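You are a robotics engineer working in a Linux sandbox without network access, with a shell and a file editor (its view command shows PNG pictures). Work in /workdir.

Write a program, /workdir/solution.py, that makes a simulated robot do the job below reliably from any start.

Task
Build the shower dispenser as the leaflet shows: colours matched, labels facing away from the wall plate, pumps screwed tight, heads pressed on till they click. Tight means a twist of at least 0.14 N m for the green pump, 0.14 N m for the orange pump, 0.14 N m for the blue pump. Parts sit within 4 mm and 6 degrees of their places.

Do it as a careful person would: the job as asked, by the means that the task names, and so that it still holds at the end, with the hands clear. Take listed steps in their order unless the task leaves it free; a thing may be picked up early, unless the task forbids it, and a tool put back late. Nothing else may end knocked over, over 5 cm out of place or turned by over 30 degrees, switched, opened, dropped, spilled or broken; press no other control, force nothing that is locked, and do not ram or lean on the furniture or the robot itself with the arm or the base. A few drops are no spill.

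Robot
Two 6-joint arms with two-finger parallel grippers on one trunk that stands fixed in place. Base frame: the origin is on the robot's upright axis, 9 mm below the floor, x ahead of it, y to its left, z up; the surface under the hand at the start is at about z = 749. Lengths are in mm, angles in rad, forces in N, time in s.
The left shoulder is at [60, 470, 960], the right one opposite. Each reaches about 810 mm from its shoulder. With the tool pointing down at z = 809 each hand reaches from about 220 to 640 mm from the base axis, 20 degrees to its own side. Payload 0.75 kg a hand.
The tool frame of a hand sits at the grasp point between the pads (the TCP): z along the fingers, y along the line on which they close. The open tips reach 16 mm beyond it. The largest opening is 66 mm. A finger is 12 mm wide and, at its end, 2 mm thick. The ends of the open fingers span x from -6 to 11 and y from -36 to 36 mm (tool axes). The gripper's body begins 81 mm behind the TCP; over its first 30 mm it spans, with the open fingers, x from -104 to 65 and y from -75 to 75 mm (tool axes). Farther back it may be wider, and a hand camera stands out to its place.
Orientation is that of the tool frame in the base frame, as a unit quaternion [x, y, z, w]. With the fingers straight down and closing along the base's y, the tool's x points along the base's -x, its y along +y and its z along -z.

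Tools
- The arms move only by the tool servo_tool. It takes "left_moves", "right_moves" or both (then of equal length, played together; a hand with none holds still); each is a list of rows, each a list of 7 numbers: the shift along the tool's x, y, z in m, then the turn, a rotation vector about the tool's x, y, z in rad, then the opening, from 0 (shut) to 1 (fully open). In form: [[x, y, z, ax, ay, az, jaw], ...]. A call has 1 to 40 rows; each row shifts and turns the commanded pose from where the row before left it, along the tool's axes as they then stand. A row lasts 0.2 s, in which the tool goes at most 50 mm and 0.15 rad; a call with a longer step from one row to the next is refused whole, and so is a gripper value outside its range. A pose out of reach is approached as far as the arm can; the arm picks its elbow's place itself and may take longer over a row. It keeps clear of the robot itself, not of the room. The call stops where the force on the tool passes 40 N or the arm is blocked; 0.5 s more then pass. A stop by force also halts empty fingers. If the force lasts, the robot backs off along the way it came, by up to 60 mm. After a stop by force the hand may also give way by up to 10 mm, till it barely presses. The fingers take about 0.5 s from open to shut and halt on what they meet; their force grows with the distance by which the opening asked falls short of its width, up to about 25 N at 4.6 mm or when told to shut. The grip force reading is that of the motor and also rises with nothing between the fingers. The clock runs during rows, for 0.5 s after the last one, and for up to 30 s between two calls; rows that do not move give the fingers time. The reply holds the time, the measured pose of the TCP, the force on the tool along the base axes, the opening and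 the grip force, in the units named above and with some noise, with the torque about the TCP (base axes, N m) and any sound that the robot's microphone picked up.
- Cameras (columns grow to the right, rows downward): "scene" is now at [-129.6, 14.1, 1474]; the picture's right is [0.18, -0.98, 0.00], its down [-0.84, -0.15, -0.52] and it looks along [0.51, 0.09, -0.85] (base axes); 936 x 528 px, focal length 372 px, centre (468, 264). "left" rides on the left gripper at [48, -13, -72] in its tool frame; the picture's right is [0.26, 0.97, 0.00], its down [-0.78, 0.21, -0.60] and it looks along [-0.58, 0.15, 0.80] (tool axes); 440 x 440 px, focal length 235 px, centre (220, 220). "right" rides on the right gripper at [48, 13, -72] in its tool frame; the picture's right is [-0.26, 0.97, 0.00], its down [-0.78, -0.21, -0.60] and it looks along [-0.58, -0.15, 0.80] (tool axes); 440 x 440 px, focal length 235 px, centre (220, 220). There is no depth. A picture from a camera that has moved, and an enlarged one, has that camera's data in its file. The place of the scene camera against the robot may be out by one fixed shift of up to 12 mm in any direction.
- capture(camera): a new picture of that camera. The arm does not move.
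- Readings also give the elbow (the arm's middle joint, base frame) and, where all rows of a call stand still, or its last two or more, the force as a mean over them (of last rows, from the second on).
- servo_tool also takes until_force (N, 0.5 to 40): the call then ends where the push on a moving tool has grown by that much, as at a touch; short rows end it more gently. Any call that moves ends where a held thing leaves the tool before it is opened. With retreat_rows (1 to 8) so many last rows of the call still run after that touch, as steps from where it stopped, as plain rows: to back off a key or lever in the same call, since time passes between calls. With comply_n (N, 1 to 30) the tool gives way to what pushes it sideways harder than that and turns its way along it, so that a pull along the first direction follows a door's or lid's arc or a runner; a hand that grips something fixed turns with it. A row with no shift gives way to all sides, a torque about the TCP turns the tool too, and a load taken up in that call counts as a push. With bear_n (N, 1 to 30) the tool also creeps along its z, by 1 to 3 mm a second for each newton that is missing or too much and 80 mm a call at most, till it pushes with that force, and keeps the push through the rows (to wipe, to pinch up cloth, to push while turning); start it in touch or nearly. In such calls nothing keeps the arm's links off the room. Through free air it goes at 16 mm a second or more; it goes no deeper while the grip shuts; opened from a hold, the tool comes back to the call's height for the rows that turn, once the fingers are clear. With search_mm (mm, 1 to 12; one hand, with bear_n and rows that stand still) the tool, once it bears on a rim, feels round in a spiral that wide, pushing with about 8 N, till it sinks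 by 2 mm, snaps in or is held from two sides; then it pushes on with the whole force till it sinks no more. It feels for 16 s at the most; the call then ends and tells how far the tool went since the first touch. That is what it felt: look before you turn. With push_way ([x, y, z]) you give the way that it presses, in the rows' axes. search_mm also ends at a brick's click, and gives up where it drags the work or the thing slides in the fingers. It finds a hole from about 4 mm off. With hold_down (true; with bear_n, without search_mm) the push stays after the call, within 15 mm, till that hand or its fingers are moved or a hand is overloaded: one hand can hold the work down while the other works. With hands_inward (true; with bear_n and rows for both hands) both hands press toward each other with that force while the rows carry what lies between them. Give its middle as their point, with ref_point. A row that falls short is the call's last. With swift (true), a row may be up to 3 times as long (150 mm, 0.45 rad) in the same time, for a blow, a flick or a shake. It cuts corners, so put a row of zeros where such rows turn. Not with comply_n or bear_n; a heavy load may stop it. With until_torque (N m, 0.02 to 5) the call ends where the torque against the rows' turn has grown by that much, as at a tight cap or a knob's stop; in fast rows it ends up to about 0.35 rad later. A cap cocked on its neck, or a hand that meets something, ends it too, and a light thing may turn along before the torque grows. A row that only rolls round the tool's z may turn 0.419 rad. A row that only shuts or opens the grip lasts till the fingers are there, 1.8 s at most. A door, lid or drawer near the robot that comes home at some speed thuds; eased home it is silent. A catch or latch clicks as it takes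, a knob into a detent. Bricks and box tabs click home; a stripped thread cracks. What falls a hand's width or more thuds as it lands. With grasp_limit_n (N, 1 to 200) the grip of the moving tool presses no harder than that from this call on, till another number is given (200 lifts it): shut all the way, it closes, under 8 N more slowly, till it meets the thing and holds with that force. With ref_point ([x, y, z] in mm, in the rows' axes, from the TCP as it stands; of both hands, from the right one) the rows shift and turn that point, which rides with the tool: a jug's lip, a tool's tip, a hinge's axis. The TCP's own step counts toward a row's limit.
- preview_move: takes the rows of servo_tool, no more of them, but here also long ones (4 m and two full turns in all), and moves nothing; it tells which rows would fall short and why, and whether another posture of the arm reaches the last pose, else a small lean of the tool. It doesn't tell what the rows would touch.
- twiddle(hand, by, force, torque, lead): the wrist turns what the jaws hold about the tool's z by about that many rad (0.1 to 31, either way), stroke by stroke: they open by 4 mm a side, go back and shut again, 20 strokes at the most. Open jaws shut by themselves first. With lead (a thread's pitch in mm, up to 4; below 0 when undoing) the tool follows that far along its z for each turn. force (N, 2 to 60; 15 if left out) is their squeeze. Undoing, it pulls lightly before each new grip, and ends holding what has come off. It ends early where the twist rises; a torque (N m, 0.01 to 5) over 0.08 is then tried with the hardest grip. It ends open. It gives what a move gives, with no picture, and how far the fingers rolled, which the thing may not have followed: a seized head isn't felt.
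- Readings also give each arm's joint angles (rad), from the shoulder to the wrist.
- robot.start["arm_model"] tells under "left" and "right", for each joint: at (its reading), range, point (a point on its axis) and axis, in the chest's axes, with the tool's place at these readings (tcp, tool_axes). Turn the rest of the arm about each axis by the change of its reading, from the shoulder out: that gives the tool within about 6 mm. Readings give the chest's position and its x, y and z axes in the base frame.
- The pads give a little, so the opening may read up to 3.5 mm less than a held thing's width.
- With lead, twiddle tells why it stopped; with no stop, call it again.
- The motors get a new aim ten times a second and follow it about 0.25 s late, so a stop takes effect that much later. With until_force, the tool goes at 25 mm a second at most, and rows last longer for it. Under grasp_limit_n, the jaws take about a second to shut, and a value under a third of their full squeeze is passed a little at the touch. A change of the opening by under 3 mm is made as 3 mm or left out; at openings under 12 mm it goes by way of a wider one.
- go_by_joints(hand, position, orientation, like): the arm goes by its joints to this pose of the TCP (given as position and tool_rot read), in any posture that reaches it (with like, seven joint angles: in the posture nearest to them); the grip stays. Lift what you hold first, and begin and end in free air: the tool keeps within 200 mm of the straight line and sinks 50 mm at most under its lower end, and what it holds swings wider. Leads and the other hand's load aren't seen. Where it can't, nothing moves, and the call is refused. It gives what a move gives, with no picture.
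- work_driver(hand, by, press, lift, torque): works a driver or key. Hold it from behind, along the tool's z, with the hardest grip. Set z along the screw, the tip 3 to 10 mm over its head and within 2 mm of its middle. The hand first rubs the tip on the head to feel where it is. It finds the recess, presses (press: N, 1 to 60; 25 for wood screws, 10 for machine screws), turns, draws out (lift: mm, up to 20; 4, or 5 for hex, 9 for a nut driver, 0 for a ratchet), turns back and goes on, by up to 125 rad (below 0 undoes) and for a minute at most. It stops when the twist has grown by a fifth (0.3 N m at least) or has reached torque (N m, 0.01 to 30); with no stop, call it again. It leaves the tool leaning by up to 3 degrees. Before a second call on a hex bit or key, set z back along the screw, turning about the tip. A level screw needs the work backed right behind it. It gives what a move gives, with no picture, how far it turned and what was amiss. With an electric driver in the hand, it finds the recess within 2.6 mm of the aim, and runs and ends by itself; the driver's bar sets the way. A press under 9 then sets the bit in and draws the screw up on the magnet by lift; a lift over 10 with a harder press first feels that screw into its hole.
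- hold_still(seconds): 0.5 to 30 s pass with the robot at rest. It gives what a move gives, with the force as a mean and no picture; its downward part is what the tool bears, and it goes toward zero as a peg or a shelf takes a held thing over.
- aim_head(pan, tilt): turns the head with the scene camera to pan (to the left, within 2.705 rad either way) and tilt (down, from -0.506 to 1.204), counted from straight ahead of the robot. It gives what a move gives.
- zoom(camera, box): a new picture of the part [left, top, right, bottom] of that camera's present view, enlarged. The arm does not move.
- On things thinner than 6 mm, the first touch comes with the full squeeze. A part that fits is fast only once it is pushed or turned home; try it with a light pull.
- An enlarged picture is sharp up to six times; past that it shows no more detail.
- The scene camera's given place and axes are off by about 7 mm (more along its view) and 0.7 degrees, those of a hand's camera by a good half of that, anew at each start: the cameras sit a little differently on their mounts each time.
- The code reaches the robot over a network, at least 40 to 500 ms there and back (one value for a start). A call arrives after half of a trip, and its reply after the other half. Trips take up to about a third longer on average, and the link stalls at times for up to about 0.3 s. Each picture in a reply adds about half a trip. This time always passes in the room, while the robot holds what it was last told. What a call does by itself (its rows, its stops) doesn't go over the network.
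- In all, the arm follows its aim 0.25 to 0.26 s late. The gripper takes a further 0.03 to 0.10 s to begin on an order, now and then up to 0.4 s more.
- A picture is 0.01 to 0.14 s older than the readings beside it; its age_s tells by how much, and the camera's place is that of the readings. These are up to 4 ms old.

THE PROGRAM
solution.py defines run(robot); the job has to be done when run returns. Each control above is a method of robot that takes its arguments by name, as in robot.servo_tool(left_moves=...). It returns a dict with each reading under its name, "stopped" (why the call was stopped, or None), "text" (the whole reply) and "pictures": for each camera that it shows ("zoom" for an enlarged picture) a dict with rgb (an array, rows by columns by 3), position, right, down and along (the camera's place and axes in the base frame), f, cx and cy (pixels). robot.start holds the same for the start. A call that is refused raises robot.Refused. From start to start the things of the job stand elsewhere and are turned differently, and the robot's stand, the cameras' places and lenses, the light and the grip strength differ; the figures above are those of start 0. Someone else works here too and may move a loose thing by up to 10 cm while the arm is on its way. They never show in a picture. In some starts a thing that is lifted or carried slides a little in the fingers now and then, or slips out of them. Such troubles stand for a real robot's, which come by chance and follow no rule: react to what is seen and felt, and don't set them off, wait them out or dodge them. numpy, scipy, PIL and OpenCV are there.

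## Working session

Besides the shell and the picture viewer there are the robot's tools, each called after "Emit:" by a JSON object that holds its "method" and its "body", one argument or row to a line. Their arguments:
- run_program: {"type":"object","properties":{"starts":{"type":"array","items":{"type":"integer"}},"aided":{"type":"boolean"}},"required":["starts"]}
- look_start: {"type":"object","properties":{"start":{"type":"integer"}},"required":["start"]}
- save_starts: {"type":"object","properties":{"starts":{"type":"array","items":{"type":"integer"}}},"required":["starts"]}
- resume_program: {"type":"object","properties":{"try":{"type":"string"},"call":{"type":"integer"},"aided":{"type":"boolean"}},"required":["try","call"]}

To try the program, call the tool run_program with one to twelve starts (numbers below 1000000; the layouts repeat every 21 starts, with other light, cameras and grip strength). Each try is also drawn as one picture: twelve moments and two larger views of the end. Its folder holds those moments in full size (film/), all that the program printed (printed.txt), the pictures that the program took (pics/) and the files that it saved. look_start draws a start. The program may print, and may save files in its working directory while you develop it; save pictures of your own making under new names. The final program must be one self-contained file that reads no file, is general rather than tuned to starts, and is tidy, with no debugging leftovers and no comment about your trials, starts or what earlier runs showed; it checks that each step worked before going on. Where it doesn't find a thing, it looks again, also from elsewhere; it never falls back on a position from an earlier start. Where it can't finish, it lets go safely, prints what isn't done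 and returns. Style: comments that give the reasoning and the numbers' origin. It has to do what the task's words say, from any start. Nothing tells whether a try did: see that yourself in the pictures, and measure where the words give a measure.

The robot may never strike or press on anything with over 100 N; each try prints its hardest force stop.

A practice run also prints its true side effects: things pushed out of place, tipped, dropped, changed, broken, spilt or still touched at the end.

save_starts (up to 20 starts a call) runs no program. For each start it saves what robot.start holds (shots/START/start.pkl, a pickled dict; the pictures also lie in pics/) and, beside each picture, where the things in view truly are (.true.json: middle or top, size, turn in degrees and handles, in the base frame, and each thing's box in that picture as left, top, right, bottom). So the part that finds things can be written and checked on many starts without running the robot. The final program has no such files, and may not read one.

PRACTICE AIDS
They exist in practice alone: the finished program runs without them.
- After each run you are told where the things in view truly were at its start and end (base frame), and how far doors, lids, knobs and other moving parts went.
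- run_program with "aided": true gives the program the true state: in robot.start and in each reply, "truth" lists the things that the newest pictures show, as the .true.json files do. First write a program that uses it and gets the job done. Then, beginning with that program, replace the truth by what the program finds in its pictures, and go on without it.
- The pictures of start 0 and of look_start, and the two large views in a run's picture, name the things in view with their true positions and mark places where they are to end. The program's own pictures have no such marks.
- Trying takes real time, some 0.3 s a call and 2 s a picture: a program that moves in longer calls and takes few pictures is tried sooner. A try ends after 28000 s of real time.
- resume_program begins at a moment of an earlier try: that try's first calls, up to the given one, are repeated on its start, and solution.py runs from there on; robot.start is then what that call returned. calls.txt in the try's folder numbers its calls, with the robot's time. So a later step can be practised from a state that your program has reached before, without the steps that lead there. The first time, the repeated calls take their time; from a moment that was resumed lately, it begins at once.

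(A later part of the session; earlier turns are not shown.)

```bash
cd /workdir && cat src/70_room.py src/75_grasps.py
```

```text
# ---------------------------------------------------------------------------------------------
# Keeping clear
# ---------------------------------------------------------------------------------------------

ROOMY = 30.0  # a clearance beyond which more makes no difference


def placed_balls(poses, balls):
    """Centres of the balls (or points) at each of an array of poses."""
    return np.einsum("...ij,nj->...ni", poses[..., :3, :3], balls[:, :3]) + poses[..., None, :3, 3]


def clearance(items, centres, radii):
    """The least gap, up to ROOMY, between each set of balls (the last axis) and the (shape, pose) items."""
    flat, radii = centres.reshape(-1, 3), np.broadcast_to(radii, centres.shape[:-1]).ravel()
    gaps, low, high = np.full(len(flat), ROOMY), flat.min(0, initial=FAR), flat.max(0, initial=-FAR)
    for shape, T in items:
        middle = carry(T, shape.middle)
        if np.linalg.norm(np.clip(middle, low, high) - middle) < shape.reach + radii.max(initial=0) + ROOMY:
            local = carry(inverse(T), flat)
            outside = abs(local - shape.middle) - (shape.corners[-1] - shape.middle)
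            near = np.flatnonzero(np.maximum(np.maximum(outside[:, 0], outside[:, 1]), outside[:, 2]) - radii < gaps)
            gaps[near] = np.minimum(gaps[near], shape.distance(local[near]) - radii[near])
    return gaps.reshape(centres.shape[:-1]).min(-1)


def raised(q, angle):
    """The posture with the arm swung up about the shoulder, and the hand pointing about as before."""
    return limited(q + angle * np.array([0, -1, 0, 0, np.cos(q[3]), 0]))


class Room:
    """What the arms have to keep clear of: table, deck, leaflet, the things in the map, and each other."""

    def __init__(self, sight, arms):
        self.sight, self.arms = sight, arms
        self.depth = 610.0  # how far back the things lie
        self.reserved = []  # pairs of a part and a block that is kept free for it

    def items(self, *ignored):
        """The leaflet leans back behind all the things, so a leaning wall just beyond the farthest stands for it."""
        for part in self.sight.loose():
            self.depth = max(self.depth, carry(part.pose, part.shape.skin)[:, 0].max())
        leaflet = self.sight.table.pose @ shift(x=self.depth + 25) @ turn("y", 0.42)
        return [(DECK, np.eye(4)), (LEAFLET, leaflet),
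                *(part.item for part in self.sight.known() if not part.in_hand and part not in ignored)]

    def gaps(self, arm, path):
        """The arm's clearance at each of these joint angles."""
        balls = np.array([arm.balls(q) for q in path])
        centres, radii = balls[..., :3], balls[..., 3]
        gaps = np.minimum(clearance(self.items(), centres, radii),
                          (centres[..., 2] - radii).min(1) - self.sight.table.pose[2, 3])
        other = next(other for other in self.arms if other is not arm)
        for *centre, radius in other.balls(other.q):
            if radius > 20:
                gaps = np.minimum(gaps, (np.linalg.norm(centres - centre, axis=2) - radii).min(1) - radius - 15)
        return gaps

    def _squeeze(self, arm, waypoints):
        """How tight a way is: 0 with 25 mm of room all along, and 1 with 5 mm.

        Close to either end no more room can be asked for than there is at that end.
        """
        gaps = self.gaps(arm, [waypoints[0], *spaced(arm.side, waypoints, 20)])
        ends, steps = np.minimum(gaps, 0.6 * gaps)[[0, -1]], 2.0 * np.arange(len(gaps))
        wanted = np.minimum(np.minimum(ends[0] + steps, ends[1] + steps[::-1]), 25)
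        return ((wanted - gaps) / (0.7 * np.maximum(wanted, 0) + 2.5)).max()

    def _easiest(self, arm, ways):
        """The first of these ways that has room, or else the least tight; and how tight it is."""
        best = np.inf, None
        for way in ways:
            best = min(best, (self._squeeze(arm, way), way), key=lambda option: option[0])
            if best[0] < 0.1:
                break
        return best

    def _out_from_under(self, arm, q):
        """A posture level with this one from which the arm is free to rise."""
        tool = arm.model.true_chain(q)[1]
        aside = (limited(arm.model.solve(shift(far * np.cos(a), far * np.sin(a)) @ tool))
                 for far, a in grid((45, 90, 140), full_circle(8)))
        return self._easiest(arm, ([q, via, raised(via, 0.45)] for via in [q, *aside]))[1][1]

    def route(self, arm, goal):
        """Waypoints to the goal: the lowest arch that keeps clear, with a step aside at its ends if need be."""
        def arches(a, b):
            return ([arm.q, a, raised(a, up), raised(b, down), b, goal]
                    for up, down in sorted(itertools.product((0, 0.12, 0.27, 0.45, 0.7), repeat=2), key=sum))

        best = self._easiest(arm, arches(arm.q, goal))
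        if best[0] > 0.4:
            ends = [self._out_from_under(arm, q) for q in (arm.q, goal)]
            best = min(best, self._easiest(arm, arches(*ends)), key=lambda option: option[0])
        trace("route", best[0])
        if best[0] > 1.2:
            raise Setback(f"the {arm.name} arm has no clear way")
        return best[1][1:]

# ---------------------------------------------------------------------------------------------
# Choosing arm and grasp, and places to set a part down where one grasp cannot do it all
# ---------------------------------------------------------------------------------------------

SPARE_OPENING = 13.0  # beyond a part's width, to take it and to let it go
LIFT = 20.0           # straight up from the table
HEAVY_REACH = 590.0   # with the hand farther out than this, the shoulder is too weak to lift the bracket
# Costs only rank the choices: setting a part down on its way, and clearing another out of the hand's way.
RELAY_COST, CLEARING_COST = 4.0, 9.0


class Grasp:
    """The tool's pose in a part's frame, the width between the fingers there, and how much it is disliked."""

    def __init__(self, tool, width, cost):
        self.tool, self.width, self.cost = tool, width, cost
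        self.opening = min(width + SPARE_OPENING, FULL_OPENING)


def pinches(frame, width, depth, tilts, cost=0.0, floor=-FAR):
    """Grasps that close along a frame's y axis, tilted (in degrees) about that axis from straight down.

    The tips reach up to depth beyond the frame's origin, but their corners stay above the floor.
    """
    grasps = []
    for tilt, flip in itertools.product(np.radians(tilts), (0, np.pi)):
        deepest = (frame[2, 3] - floor - 6 * abs(np.sin(tilt))) / max(np.cos(tilt), 0.1)
        tool = frame @ turn("y", np.pi + tilt) @ turn("z", flip) @ shift(-TIP_SIDE, 0, min(depth, deepest) - TIP_REACH)
        grasps.append(Grasp(tool, width, cost))
    return grasps


def grasps_for(kind):
    across, leaning, all_round = turn("z", np.pi / 2), np.arange(-60, 61, 10), np.arange(-160, 161, 20)
    if kind == "bottle":
        tilts = np.arange(-90, 91, 15)
        by_neck = [pinches(shift(z=133) @ turn("z", a), 24, 11, (-85, -65, -45, 45, 65, 85), 5, SHOULDER + 3)
                   for a in full_circle(16)[:8]]
        return sum(by_neck, pinches(shift(z=101), 46, 17, tilts) + pinches(shift(z=101) @ across, 52, 17, tilts, 0.5))
    if kind == "bracket":
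        return pinches(shift(0, 30.5, 54), 3, 16, np.arange(-70, 71, 10), 0, LIP + 3)
    if kind == "plate":
        return sum((pinches(shift(x, 0, 9), 54, 9, leaning, abs(x) / 12, 2) for x in (-25, 0, 25)), [])
    if kind == "collar":
        return pinches(shift(z=5), 37, 4, leaning, 0, 1.2)
    if kind == "pump":
        return sum((pinches(shift(z=10.5), 34, depth, np.arange(-130, 131, 10), cost)
                    for depth, cost in ((10, 0), (4, 3))), [])
    # A head is taken beside its spout, or else from the spout's tip to its back.
    by_sides = [pinches(shift(z=10) @ across @ turn("z", a), 22, 8, leaning, 2 * abs(a), 2.5) for a in (0, -0.55, 0.55)]
    return sum(by_sides, pinches(shift(0, -11.5, 14.5), 44, 7, all_round, 4))


def equivalents(part, T):
    """Poses at which the part looks just as it does at T; a lying round part's y axis stays about level."""
    if not part.round:
        return np.array([T @ turn("z", a) for a in full_circle(2 if part.kind == "plate" else 1)])
    row, spins = 0, full_circle(24)
    if abs(T[2, 2]) < 0.9:
        row, spins = 2, spins[abs(np.sin(spins)) < 0.6]
    return np.array([T @ turn("z", np.arctan2(T[row, 1], T[row, 0]) + a) for a in spins])


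def backed_off(tools, distance):
    """The tool's pose drawn back half along its fingers and half upwards."""
    moved = tools.copy()
    moved[..., :3, 3] += distance * unit(np.array([0, 0, 1]) - tools[..., :3, 2])
    return moved


def approach_balls(tools, opening):
    """Centres and radii of the balls that cover the hand at these poses and on its last way there."""
    balls = hand_balls(opening)
    centres = [placed_balls(backed_off(tools, distance), balls) for distance in (0, 20, 45)]
    return np.concatenate(centres, -2), np.tile(balls[:, 3], 3)


def strain(q):
    """A cost that grows near the ends of the joints' ranges, and with a rolled forearm, which sags."""
    margin = np.maximum(np.minimum(q - JOINT_LOW, JOINT_HIGH - q), 0)
    return 1.5 * np.exp(-margin / 0.12).sum(-1) + 0.3 * abs(q[..., 3])


def haul(arm, part, tools):
    """The way that a part has to be dragged towards the shoulder before it can be lifted."""
    inward = (arm.model.shoulder[:3, 3] - tools[..., :3, 3] + 100 * tools[..., :3, 2]) * (1, 1, 0)
    excess = np.linalg.norm(inward, axis=-1, keepdims=True) - HEAVY_REACH
    return unit(inward) * np.maximum(excess, 0) * (part.kind == "bracket")


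def reach_costs(arm, part, tools, travel, dragging=False):
    """Cost of holding the part with the tool at these poses and straight above them; infinite out of reach."""
    q = arm.model.solve(np.array([shift(z=height) @ tools for height in np.linspace(0, travel + 10, 3)]))
    drag = np.linalg.norm(haul(arm, part, tools), axis=-1)
    possible = within_range(q).all(0) & (abs(np.diff(q, axis=0)).max((0, -1)) < 0.25 + travel / 400)
    costs = strain(q).max(0) + 2 * (1 + tools[..., 2, 2]) + np.sqrt(drag) / 2
    return np.where(possible & (dragging | (drag == 0)), costs, np.inf)


class Place:
    """A pose for a part on some base, the height from which it goes straight down there, and a dislike."""

    def __init__(self, base, local, travel=LIFT, cost=0.0):
        self.base, self.local, self.travel, self.cost = base, local, travel, cost

    @property
    def pose(self):
        return self.base.pose @ self.local


class Planner:
    """The cheapest way of one part to its goal, as a chain of grasps with stops on the table between them.

    A part that is only to be put aside makes at least one stop, and what is now at its goal does not count.
    """

    def __init__(self, room, part, goal, grasps, aside=False):
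        self.room, self.part, self.goal, self.grasps, self.aside = room, part, goal, grasps, aside
        self.tools = np.array([grasp.tool for grasp in grasps])
        self.dislike = np.array([grasp.cost for grasp in grasps])
        self.openings = np.array([grasp.opening for grasp in grasps])
        self.items, self.table = room.items(part), room.sight.table
        self.spot_items = self.items + [block for owner, block in room.reserved if owner is not part]

    def _off_table(self, tools):
        """Which of these poses (any x grasps) keep the hand out of the table."""
        balls = np.array([hand_balls(opening) for opening in self.openings])
        heights = np.einsum("...gj,gnj->...gn", tools[..., 2, :3], balls[..., :3]) + tools[..., 2, 3:]
        return (heights - balls[..., 3]).min(-1) > self.table.pose[2, 3] - 1.5

    def costs(self, place, items):
        """Cost for each arm, equivalent pose and grasp of having the hand at this place, among these items."""
        tools = equivalents(self.part, place.pose)[:, None] @ self.tools
        costs = np.array([reach_costs(arm, self.part, tools, place.travel, place.base is self.part)
                          for arm in self.room.arms])
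        costs[:, ~self._off_table(tools)] = np.inf
        for opening in np.unique(self.openings):
            chosen = np.isfinite(costs).any(0) & (self.openings == opening)
            gap = clearance(items, *approach_balls(tools[chosen], opening))
            costs[:, chosen] += np.where(gap > 0, 3 * np.exp(-abs(gap) / 3), np.inf)
        return costs

    def spots(self, rest):
        """Free places on the table for the part lying in this way; those with more room are liked better."""
        part = self.part
        headings = full_circle({"collar": 1, "bracket": 24}.get(part.kind, 12))
        poses = np.array([shift(x, y) @ turn("z", a) @ rest
                          for x, y, a in grid(np.arange(270, 600, 40), np.arange(-440, 441, 55), headings)])
        skin = placed_balls(self.table.pose @ poses, part.shape.skin[::max(1, len(part.shape.skin) // 60)])
        gaps = np.minimum(clearance(self.spot_items, skin, 15) + 15, self.room.sight.inside_rim(skin).min(1) - 40)
        return [Place(self.table, T, cost=4 * np.exp(-(gap - 15) / 10)) for T, gap in zip(poses, gaps) if gap > 15]

    def _rough_costs(self, spots):
        """Costs (spots x arms x grasps) by reach alone, for spots that differ only in position and heading."""
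        tools = np.array([equivalents(self.part, spot.pose) for spot in spots])[:, :, None]
        spin, grasp = np.nonzero(self._off_table(tools[0] @ self.tools))
        costs = np.full((len(spots), 2, tools.shape[1], len(self.grasps)), np.inf)
        for first, (number, arm) in itertools.product(range(0, len(spots), 200), enumerate(self.room.arms)):
            some = slice(first, first + 200)
            costs[some, number, spin, grasp] = reach_costs(arm, self.part, tools[some, spin, 0] @ self.tools[grasp], LIFT)
        return costs.min(2)

    def cheapest(self, first_costs):
        """Given the costs (arms x grasps) of getting hold of the part: the arm's number, the grasp's
        number, and the place to take it next."""
        goal_costs = self.costs(self.goal, [] if self.aside else self.items).min(1)
        places, total = [self.goal], (first_costs + self.dislike + goal_costs)[None]
        if self.aside or not total.min() < first_costs.min() + goal_costs.min() + RELAY_COST:
            spots, costs = [], []
            for rest in self.part.rests:
                if more := self.spots(rest):
                    spots, costs = spots + more, [*costs, *self._rough_costs(more)]
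                    places = [self.goal, *spots]
                    total = self._with_stops(first_costs, goal_costs, spots, np.array(costs))
                    if np.isfinite(total.min()):
                        break
        if not np.isfinite(total.min()):
            raise Setback(f"no grasp takes the {self.part.name} to its place")
        place, arm, grasp = np.unravel_index(total.argmin(), total.shape)
        return arm, grasp, places[place]

    def _with_stops(self, first_costs, goal_costs, spots, costs):
        """The whole cost by way of the goal and each spot, with up to three stops. The slow test for things
        in the way is made only for the spots on the best chain, until that chain no longer changes."""
        fees, tested = np.array([spot.cost + RELAY_COST for spot in spots]), set()
        while True:
            levels = [np.concatenate([goal_costs[None], np.full(costs.shape, np.inf)])]
            for _ in range(3):
                from_spot = fees + (costs + self.dislike + levels[0].min(0)).min((1, 2))
                levels.insert(0, np.concatenate([goal_costs[None], costs + from_spot[:, None, None]]))
            if self.aside:
                levels[0][0] = np.inf
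            holding, chain_of_spots = first_costs, set()
            for onward in levels:
                spot = (holding + self.dislike + onward).min((1, 2)).argmin() - 1
                if spot < 0:
                    break
                holding = costs[spot]
                chain_of_spots.add(spot)
            if chain_of_spots <= tested:
                return first_costs + self.dislike + levels[0]
            for spot in chain_of_spots - tested:
                costs[spot] = self.costs(spots[spot], self.spot_items).min(1)
            tested |= chain_of_spots
```

```bash
cd /workdir && cat src/78_scout.py src/80_handler.py
```

```text
# ---------------------------------------------------------------------------------------------
# Finding the parts and keeping track of them
# ---------------------------------------------------------------------------------------------

def facing(arm, waist, radius, height, tilt=0.0, swing=0.0, roll=0.0):
    """Joint angles with the tool at a radius from the shoulder, tilted outwards from straight down."""
    tool = (shift(60, -470 * arm.side, height) @ turn("z", arm.side * waist) @ shift(x=radius)
            @ turn("z", arm.side * swing) @ turn("y", np.pi - tilt) @ turn("z", arm.side * roll))
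    return joints_for(arm.side, tool)


class Scout:
    """Takes the cameras to where they are needed. Only one arm is out over the table at a time."""

    def __init__(self, robot):
        self.kalman = Filter()
        self.sight = Sight(robot, self.kalman)
        self.parts, self.table = self.sight.parts, self.sight.table
        self.arms = [Arm(robot, self.kalman, name) for name in ("left", "right")]
        self.room = Room(self.sight, self.arms)
        self.lost = set()  # parts that are not where the map has them

    def park(self, arm):
        """Takes the arm out to its own side, clear of the work and of the scene camera's view."""
        parked = facing(arm, -0.62, 295, 1060)
        if abs(arm.q - parked)[:3].max() > 0.1:
            arm.move(self.room.route(arm, parked), FAST)

    def travel(self, arm, q):
        for other in self.arms:
            if other is not arm:
                self.park(other)
        arm.move(self.room.route(arm, limited(q)), FAST)

    def look(self, arm, touched=(), close_on=None, parts=None):
        """Brings the map up to date with a picture from the hand. Returns it, and the verdict on each part."""
        picture = self.sight.picture(arm.camera, close_on)
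        verdicts = {}
        for part in sorted(parts or self.sight.known(), key=lambda part: part in touched):
            stirs = (GRIPPED, SLIPPED) if part.in_hand else (TOUCHED if part in touched else STILL, MOVED)
            verdicts[part] = self.sight.follow(arm.camera, picture, part, stirs)
        trace("look", self, arm, verdicts)
        return picture, verdicts

    def survey(self):
        """Looks the whole table over with the scene camera, for parts that are new or have moved."""
        for arm in self.arms:
            self.park(arm)
        sight = self.sight
        if sight.scene is None:
            sight.aim_scene_camera()
        picture = sight.panorama()
        verdicts = {part: part.known and sight.follow(sight.scene, picture, part) for part in self.parts.values()}
        # A part that is half hidden is found once the thing in front of it is in the map.
        for part in 2 * list(self.parts.values()):
            if not verdicts[part] and part.holder is None and sight.find(sight.scene, picture, part, part in self.lost):
                verdicts[part] = True
        self.lost -= {part for part in self.parts.values() if verdicts[part]}
        trace("look", self, None, verdicts)
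        return picture

    def calibrate(self, arm):
        """Looks at the table in five unlike postures, which sorts out the errors of the arm and its camera."""
        height = self.table.pose[2, 3] + 215
        for waist, radius, tilt, swing, roll in ((0.2, 340, 0, 0, -0.3), (0.95, 430, 0.25, -0.9, 1.3),
                                                 (0.7, 520, 0, 0, 2.6), (0.6, 590, 0.55, 0.8, -0.4),
                                                 (0.15, 470, 0.1, 0, -1.9)):
            self.travel(arm, facing(arm, waist, radius, height, tilt, swing, roll))
            picture, verdicts = self.look(arm)
            for part in self.parts.values():
                if verdicts.get(part, False) is False:
                    self.sight.find(arm.camera, picture, part)

    def view(self, points, distance, shunned=()):
        """Takes a hand to where its camera sees most of these points, away from the shunned eyes. Returns the arm."""
        middle, options = points.mean(0), []
        attitudes = np.array([turn("z", a) @ turn("y", np.pi - tilt) @ turn("z", roll)
                              for a, tilt, roll in grid(full_circle(12), (0.1, 0.45, 0.8), full_circle(8))])
        for arm in self.arms:
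            # The middle is to show above the fingertips, a quarter of the way down the picture.
            tools, ahead = attitudes.copy(), carry(arm.camera.local, distance * unit(np.array([0, -0.35, 1])))
            tools[:, :3, 3] = middle - tools[:, :3, :3] @ ahead
            q = arm.model.solve(tools)
            costs = strain(q) + 0.5 * np.linalg.norm((q - arm.q) * (2, 1, 1, 1, 1, 0.6), axis=1)
            options += [(costs[k], arm, tools[k]) for k in np.flatnonzero(within_range(q))]
        balls, items, best = hand_balls(FULL_OPENING), self.room.items(), (np.inf, None, None)
        for cost, arm, tool in sorted(options, key=lambda option: option[0]):
            eye, centres = tool @ arm.camera.local, carry(tool, balls[:, :3])
            cost += sum(6 * np.exp(-np.linalg.norm(eye[:3, 3] - old) / (0.5 * distance)) for old in shunned)
            if (cost < best[0] and (centres[:, 2] - balls[:, 3]).min() > self.table.pose[2, 3] + 25
                    and clearance(items, centres, balls[:, 3]) > 25):
                seen = arm.camera.framed(carry(inverse(eye), points)) & self.sight.unhidden(eye[:3, 3], points)
                best = min(best, (cost + 10 * (1 - seen.mean()), arm, tool), key=lambda option: option[0])
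        _, arm, tool = best
        if arm is None:
            raise Setback("no hand can get a view")
        arm.jaw = FULL_OPENING
        self.travel(arm, arm.model.solve(tool))
        return arm

    def search(self, part):
        """Looks for a part that is not in the map or is lost: with the scene camera, and then from close by,
        first where its colour shows unexplained, where it was last, and where that camera cannot see."""
        sight = self.sight
        camera, picture = sight.scene, self.survey()
        points = grid(np.arange(200, 740, 30), np.arange(-660, 661, 30), [self.table.pose[2, 3] + 12])
        points = points[(sight.inside_rim(points) > 0) & (clearance(self.room.items(part)[2:], points[:, None], 0) > 0)]
        apart = np.linalg.norm(points[:, None] - points, axis=2)
        odds, unseen, eyes = np.where(sight.unhidden(camera.pose[:3, 3], points, part), 0.1, 1), np.ones(len(points)), []
        odds += part.known * np.exp(-np.linalg.norm((points - part.pose[:3, 3])[:, :2], axis=1) / 80)
        while (part in self.lost or not part.known) and len(eyes) < 16:
            for clue in sight.clues(camera, picture, part):
                odds += 10 * np.exp(-np.linalg.norm(points - clue, axis=1) / 25)
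            nearby = apart[(np.exp(-apart / 50) @ (odds * unseen)).argmax()] < 80
            likeliest = points[np.argsort(-odds * unseen * nearby)[:8]]
            unseen[nearby] *= 0.4
            trace("say", "SEARCH", part.name, likeliest.mean(0))
            try:
                arm = self.view(likeliest, 210, eyes)
            except Setback:
                eyes.append(likeliest[0])
                continue
            camera, picture = arm.camera, self.look(arm)[0]
            eyes.append(camera.pose[:3, 3])
            unseen[camera.framed(carry(inverse(camera.pose), points)) & sight.unhidden(eyes[-1], points, part)] *= 0.4
            if (sight.find(camera, picture, part, True)
                    or any(sight.find(camera, sight.picture(camera, clue + part.shape.reach * 1.5 * CUBE), part, True)
                           for clue in sight.clues(camera, picture, part)[:2])):
                self.lost.discard(part)
        if part in self.lost or not part.known:
            raise Setback(f"the {part.name} is nowhere to be seen")

    def confirm(self, arm, part):
        """Looks for the part where the hand expects it, and failing that all over the picture."""
        picture, verdicts = self.look(arm, [part])
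        if verdicts[part] or self.look(arm, [part], part.surroundings(12))[1][part]:
            return True
        if not self.sight.find(arm.camera, picture, part, any_rest=True):
            self.lost.add(part)
            raise Setback(f"the {part.name} is not where it was")
        return False

# ---------------------------------------------------------------------------------------------
# Taking and putting parts
# ---------------------------------------------------------------------------------------------

READY = 75.0  # the hand looks at a part from this far back before it takes it, and after it has let go
TIPS = np.array([TIP_SIDE, 0, TIP_REACH])


def settle(arm, tool, within, point=TIPS):
    """Comes to a pose in stages, and corrects until a point of the tool is that close across the table."""
    back = unit(arm.model.pose[:3, 3] - tool[:3, 3])
    arm.move(arm.line_to(shift(*8 * back) @ tool), SLOW)
    home_in(arm, tool, within, point)


def home_in(arm, tool, within, point):
    for _ in range(4):
        arm.move([arm.nearest(tool, point)], CREEP)
        if np.linalg.norm((carry(arm.model.pose, point) - carry(tool, point)) * (1, 1, 0.25)) < within:
            break


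def withdraw(arm):
    arm.move(arm.line_to(backed_off(arm.model.pose, READY)), SLOW)


@contextlib.contextmanager
def venture(arm):
    """If anything goes wrong in the tight spot that the hand now enters, it comes straight back out."""
    start = arm.model.pose
    try:
        yield
    except Setback:
        if arm.jaw == 0 and not arm.held:
            arm.set_jaw(arm.opening + SPARE_OPENING)
        arm.move(arm.line_to(start), SLOW)
        raise


class Handler(Scout):
    """Takes parts and puts them down. destinations holds the place at which each part is to end."""

    def __init__(self, robot):
        super().__init__(robot)
        self.destinations = {}

    def clearable(self, part):
        """The things that may be put aside to make room for a part."""
        waiting = [part, *(owner for owner, _ in self.room.reserved)]
        return [other for other in self.sight.loose() if other not in waiting]

    def choose_grasp(self, part, goal, aside, inertia):
        """The arm and grasp that best get the part to the goal; inertia is the cost of a rad of joint travel."""
        planner = Planner(self.room, part, goal, grasps_for(part.kind), aside)
        here, poses = Place(part, np.eye(4), goal.travel if part.holder else LIFT), equivalents(part, part.pose)
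        costs = np.minimum(planner.costs(here, planner.items),
                           planner.costs(here, self.room.items(part, *self.clearable(part))) + CLEARING_COST)
        ready = backed_off(poses[:, None] @ planner.tools, READY)
        costs += [inertia * np.linalg.norm(arm.model.solve(ready) - arm.q, axis=-1) for arm in self.arms]
        number, choice, _ = planner.cheapest(costs.min(1))
        # The map takes over that one of the part's equivalent poses to which the grasp belongs.
        spin = inverse(part.pose) @ poses[costs[number, :, choice].argmin()]
        self.kalman.redefine(part.slot, adjoint(inverse(spin)) @ part.rows)
        part.local = part.local @ spin
        trace("plan", self, part, self.arms[number], planner.grasps[choice], costs[number, :, choice].min())
        return self.arms[number], planner.grasps[choice]

    def make_room(self, arm, part, grasp):
        """Puts aside the first thing that lies on the part, or in its way or the hand's. Returns whether there was one."""
        tool = part.pose @ grasp.tool
        centres, radii = approach_balls(tool, grasp.opening)
        drag = haul(arm, part, tool)
        lifted = [(part.shape, shift(z=height) @ part.pose) for height in range(4, 40, 4)]
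        dragged = [(part.shape, shift(*share * drag) @ part.pose) for share in (0.25, 0.5, 0.75, 1) if drag.any()]
        for other in self.clearable(part):
            skin = carry(other.pose, other.shape.skin)
            if min(clearance([other.item], centres, radii), clearance(lifted, skin, -0.5), clearance(dragged, skin, 8)) <= 0:
                around = part.surroundings(25)
                needed = np.vstack([around, around + drag, centres - radii[:, None], centres + radii[:, None]])
                self.room.reserved.append((part, (block_shape(needed.min(0), needed.max(0), TABLE), np.eye(4))))
                try:
                    self.put_aside(other)
                finally:
                    self.room.reserved.pop()
                return True
        return False

    def put_aside(self, part):
        trace("say", "ASIDE", part.name)
        arm = self.pick(part, self.destinations[part], aside=True)
        self.set_down(arm, self.carry_on(arm, self.destinations[part], aside=True))

    def pick(self, part, goal, aside=False):
        """Takes the part and lifts it. Returns the arm."""
        if part in self.lost or not part.known:
            self.search(part)
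        seen = False
        for _ in range(9):
            # Once the hand is there, it keeps its grasp unless another is much better.
            arm, grasp = self.choose_grasp(part, goal, aside, 2 if seen else 0.2)
            ready = limited(arm.model.solve(backed_off(part.pose @ grasp.tool, READY)))
            if self.make_room(arm, part, grasp):
                seen = False
            elif seen and abs(ready - arm.q).max() < 0.15:
                with venture(arm):
                    self.grip(arm, part, grasp, goal.travel if part.holder else LIFT)
                return arm
            else:
                arm.jaw = FULL_OPENING
                self.travel(arm, ready)
                seen = self.confirm(arm, part)
        raise Setback(f"the {part.name} does not keep still")

    def grip(self, arm, part, grasp, travel):
        """Closes in on the part, with a last look just before the fingers pass it, grips it and lifts it."""
        arm.jaw, planned = grasp.opening, part.pose @ grasp.tool
        settle(arm, backed_off(planned, 36 if part.kind in ("bottle", "bracket") else 24), 1.5)
        there = self.look(arm, parts=[part])[1][part]
        tool = part.pose @ grasp.tool
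        if there is False or np.linalg.norm(tool[:3, 3] - planned[:3, 3]) > 5:
            raise Setback(f"the {part.name} has moved")
        arm.move(arm.line_to(backed_off(tool, 8)), SLOW)
        arm.move(arm.line_to(tool), CREEP, touching=True)
        arm.set_jaw(0)
        trace("gripped", self, part, arm, grasp)
        if not max(grasp.width - 5, EMPTY) < arm.opening < grasp.width + 3:
            raise Setback(f"the fingers missed the {part.name}")
        self.kalman.loosen(part, [2, 2, 0.5, 0.005, 0.005, 0.1], shift(*tool[:3, 3]))
        self.kalman.hand_over(part, arm.model)
        arm.held, arm.taken_at = part, tool
        if (drag := haul(arm, part, tool)).any():
            arm.taken_at = shift(*drag) @ tool
            arm.move(arm.line_to(shift(z=2) @ arm.taken_at), CREEP, touching=True)
        arm.move(arm.line_to(shift(z=travel + 15) @ arm.taken_at), SLOW)
        self.check_grip(arm)

    def check_grip(self, arm, touched=(), close_on=None, parts=None):
        """Sees how the part sits in the fingers, and that it still does."""
        verdicts = self.look(arm, touched, close_on, parts)[1]
        if verdicts[arm.held] is False:
            raise Setback(f"the {arm.held.name} has slipped")
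        return verdicts

    @staticmethod
    def above(arm, place, height):
        """The tool's pose with its load this high above a place."""
        return shift(z=height) @ place.pose @ inverse(arm.held.local)

    def carry_on(self, arm, goal, aside=False):
        """Takes the held part to above the goal, or above the next stop on its way there. Returns that place."""
        part, number = arm.held, self.arms.index(arm)
        grasps = [Grasp(inverse(part.local), arm.opening, 0), *grasps_for(part.kind)]
        planner, first_costs = Planner(self.room, part, goal, grasps, aside), np.full((2, len(grasps)), np.inf)
        first_costs[number, 0] = 0
        chosen = planner.cheapest(first_costs)[2]
        wanted = equivalents(part, chosen.pose)[planner.costs(chosen, planner.items)[number, :, 0].argmin()]
        place = Place(chosen, inverse(chosen.pose) @ wanted, chosen.travel)
        trace("bring", self, part, arm, place, chosen is goal)
        self.travel(arm, arm.model.solve(self.above(arm, place, place.travel + 25)))
        return place

    def bring(self, part, goal):
        """Gets the part to above the goal. Returns the arm that holds it, and the goal as turned for that grasp."""
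        for _ in range(5):
            arm = self.pick(part, goal)
            place = self.carry_on(arm, goal)
            if place.base is goal:
                return arm, place
            self.set_down(arm, place)
        raise Setback(f"the {part.name} gets no nearer to its place")

    def set_down(self, arm, place):
        """Stands the held part on the table."""
        part = arm.held
        self.check_grip(arm)
        with venture(arm):
            settle(arm, self.above(arm, place, 10), 2, part.local[:3, 3])
            arm.move(arm.line_to(self.above(arm, place, -1)), CREEP, touching=True)
        self.release(arm)
        self.sight.lay(part, inverse(self.table.pose) @ place.pose, FLAT)
        withdraw(arm)
        self.confirm(arm, part)

    def release(self, arm):
        part, arm.held = arm.held, None
        self.kalman.hand_over(part, None)
        self.kalman.loosen(part, [1.5, 1.5, 3, 0.04, 0.04, 0.03])
        arm.set_jaw(arm.opening + SPARE_OPENING)

    def free_hand(self, arm):
        """Sets down what the hand still holds after a setback: on a free spot, or else where it came from."""
        part = arm.held
        arm.set_jaw(0)
        if arm.opening > EMPTY:
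            with contextlib.suppress(Setback):
                self.set_down(arm, self.carry_on(arm, self.destinations[part], aside=True))
        if arm.held and arm.opening > EMPTY:
            lowest = carry(arm.taken_at @ part.local, part.shape.skin)[:, 2].min()
            tool = shift(z=max(self.table.pose[2, 3] - lowest, 0) + 2) @ arm.taken_at
            self.travel(arm, arm.model.solve(shift(z=45) @ tool))
            arm.play(arm.line_to(tool), touching=True, until_force=15)
        if arm.held:
            self.release(arm)
            self.lost.add(part)
            withdraw(arm)
```

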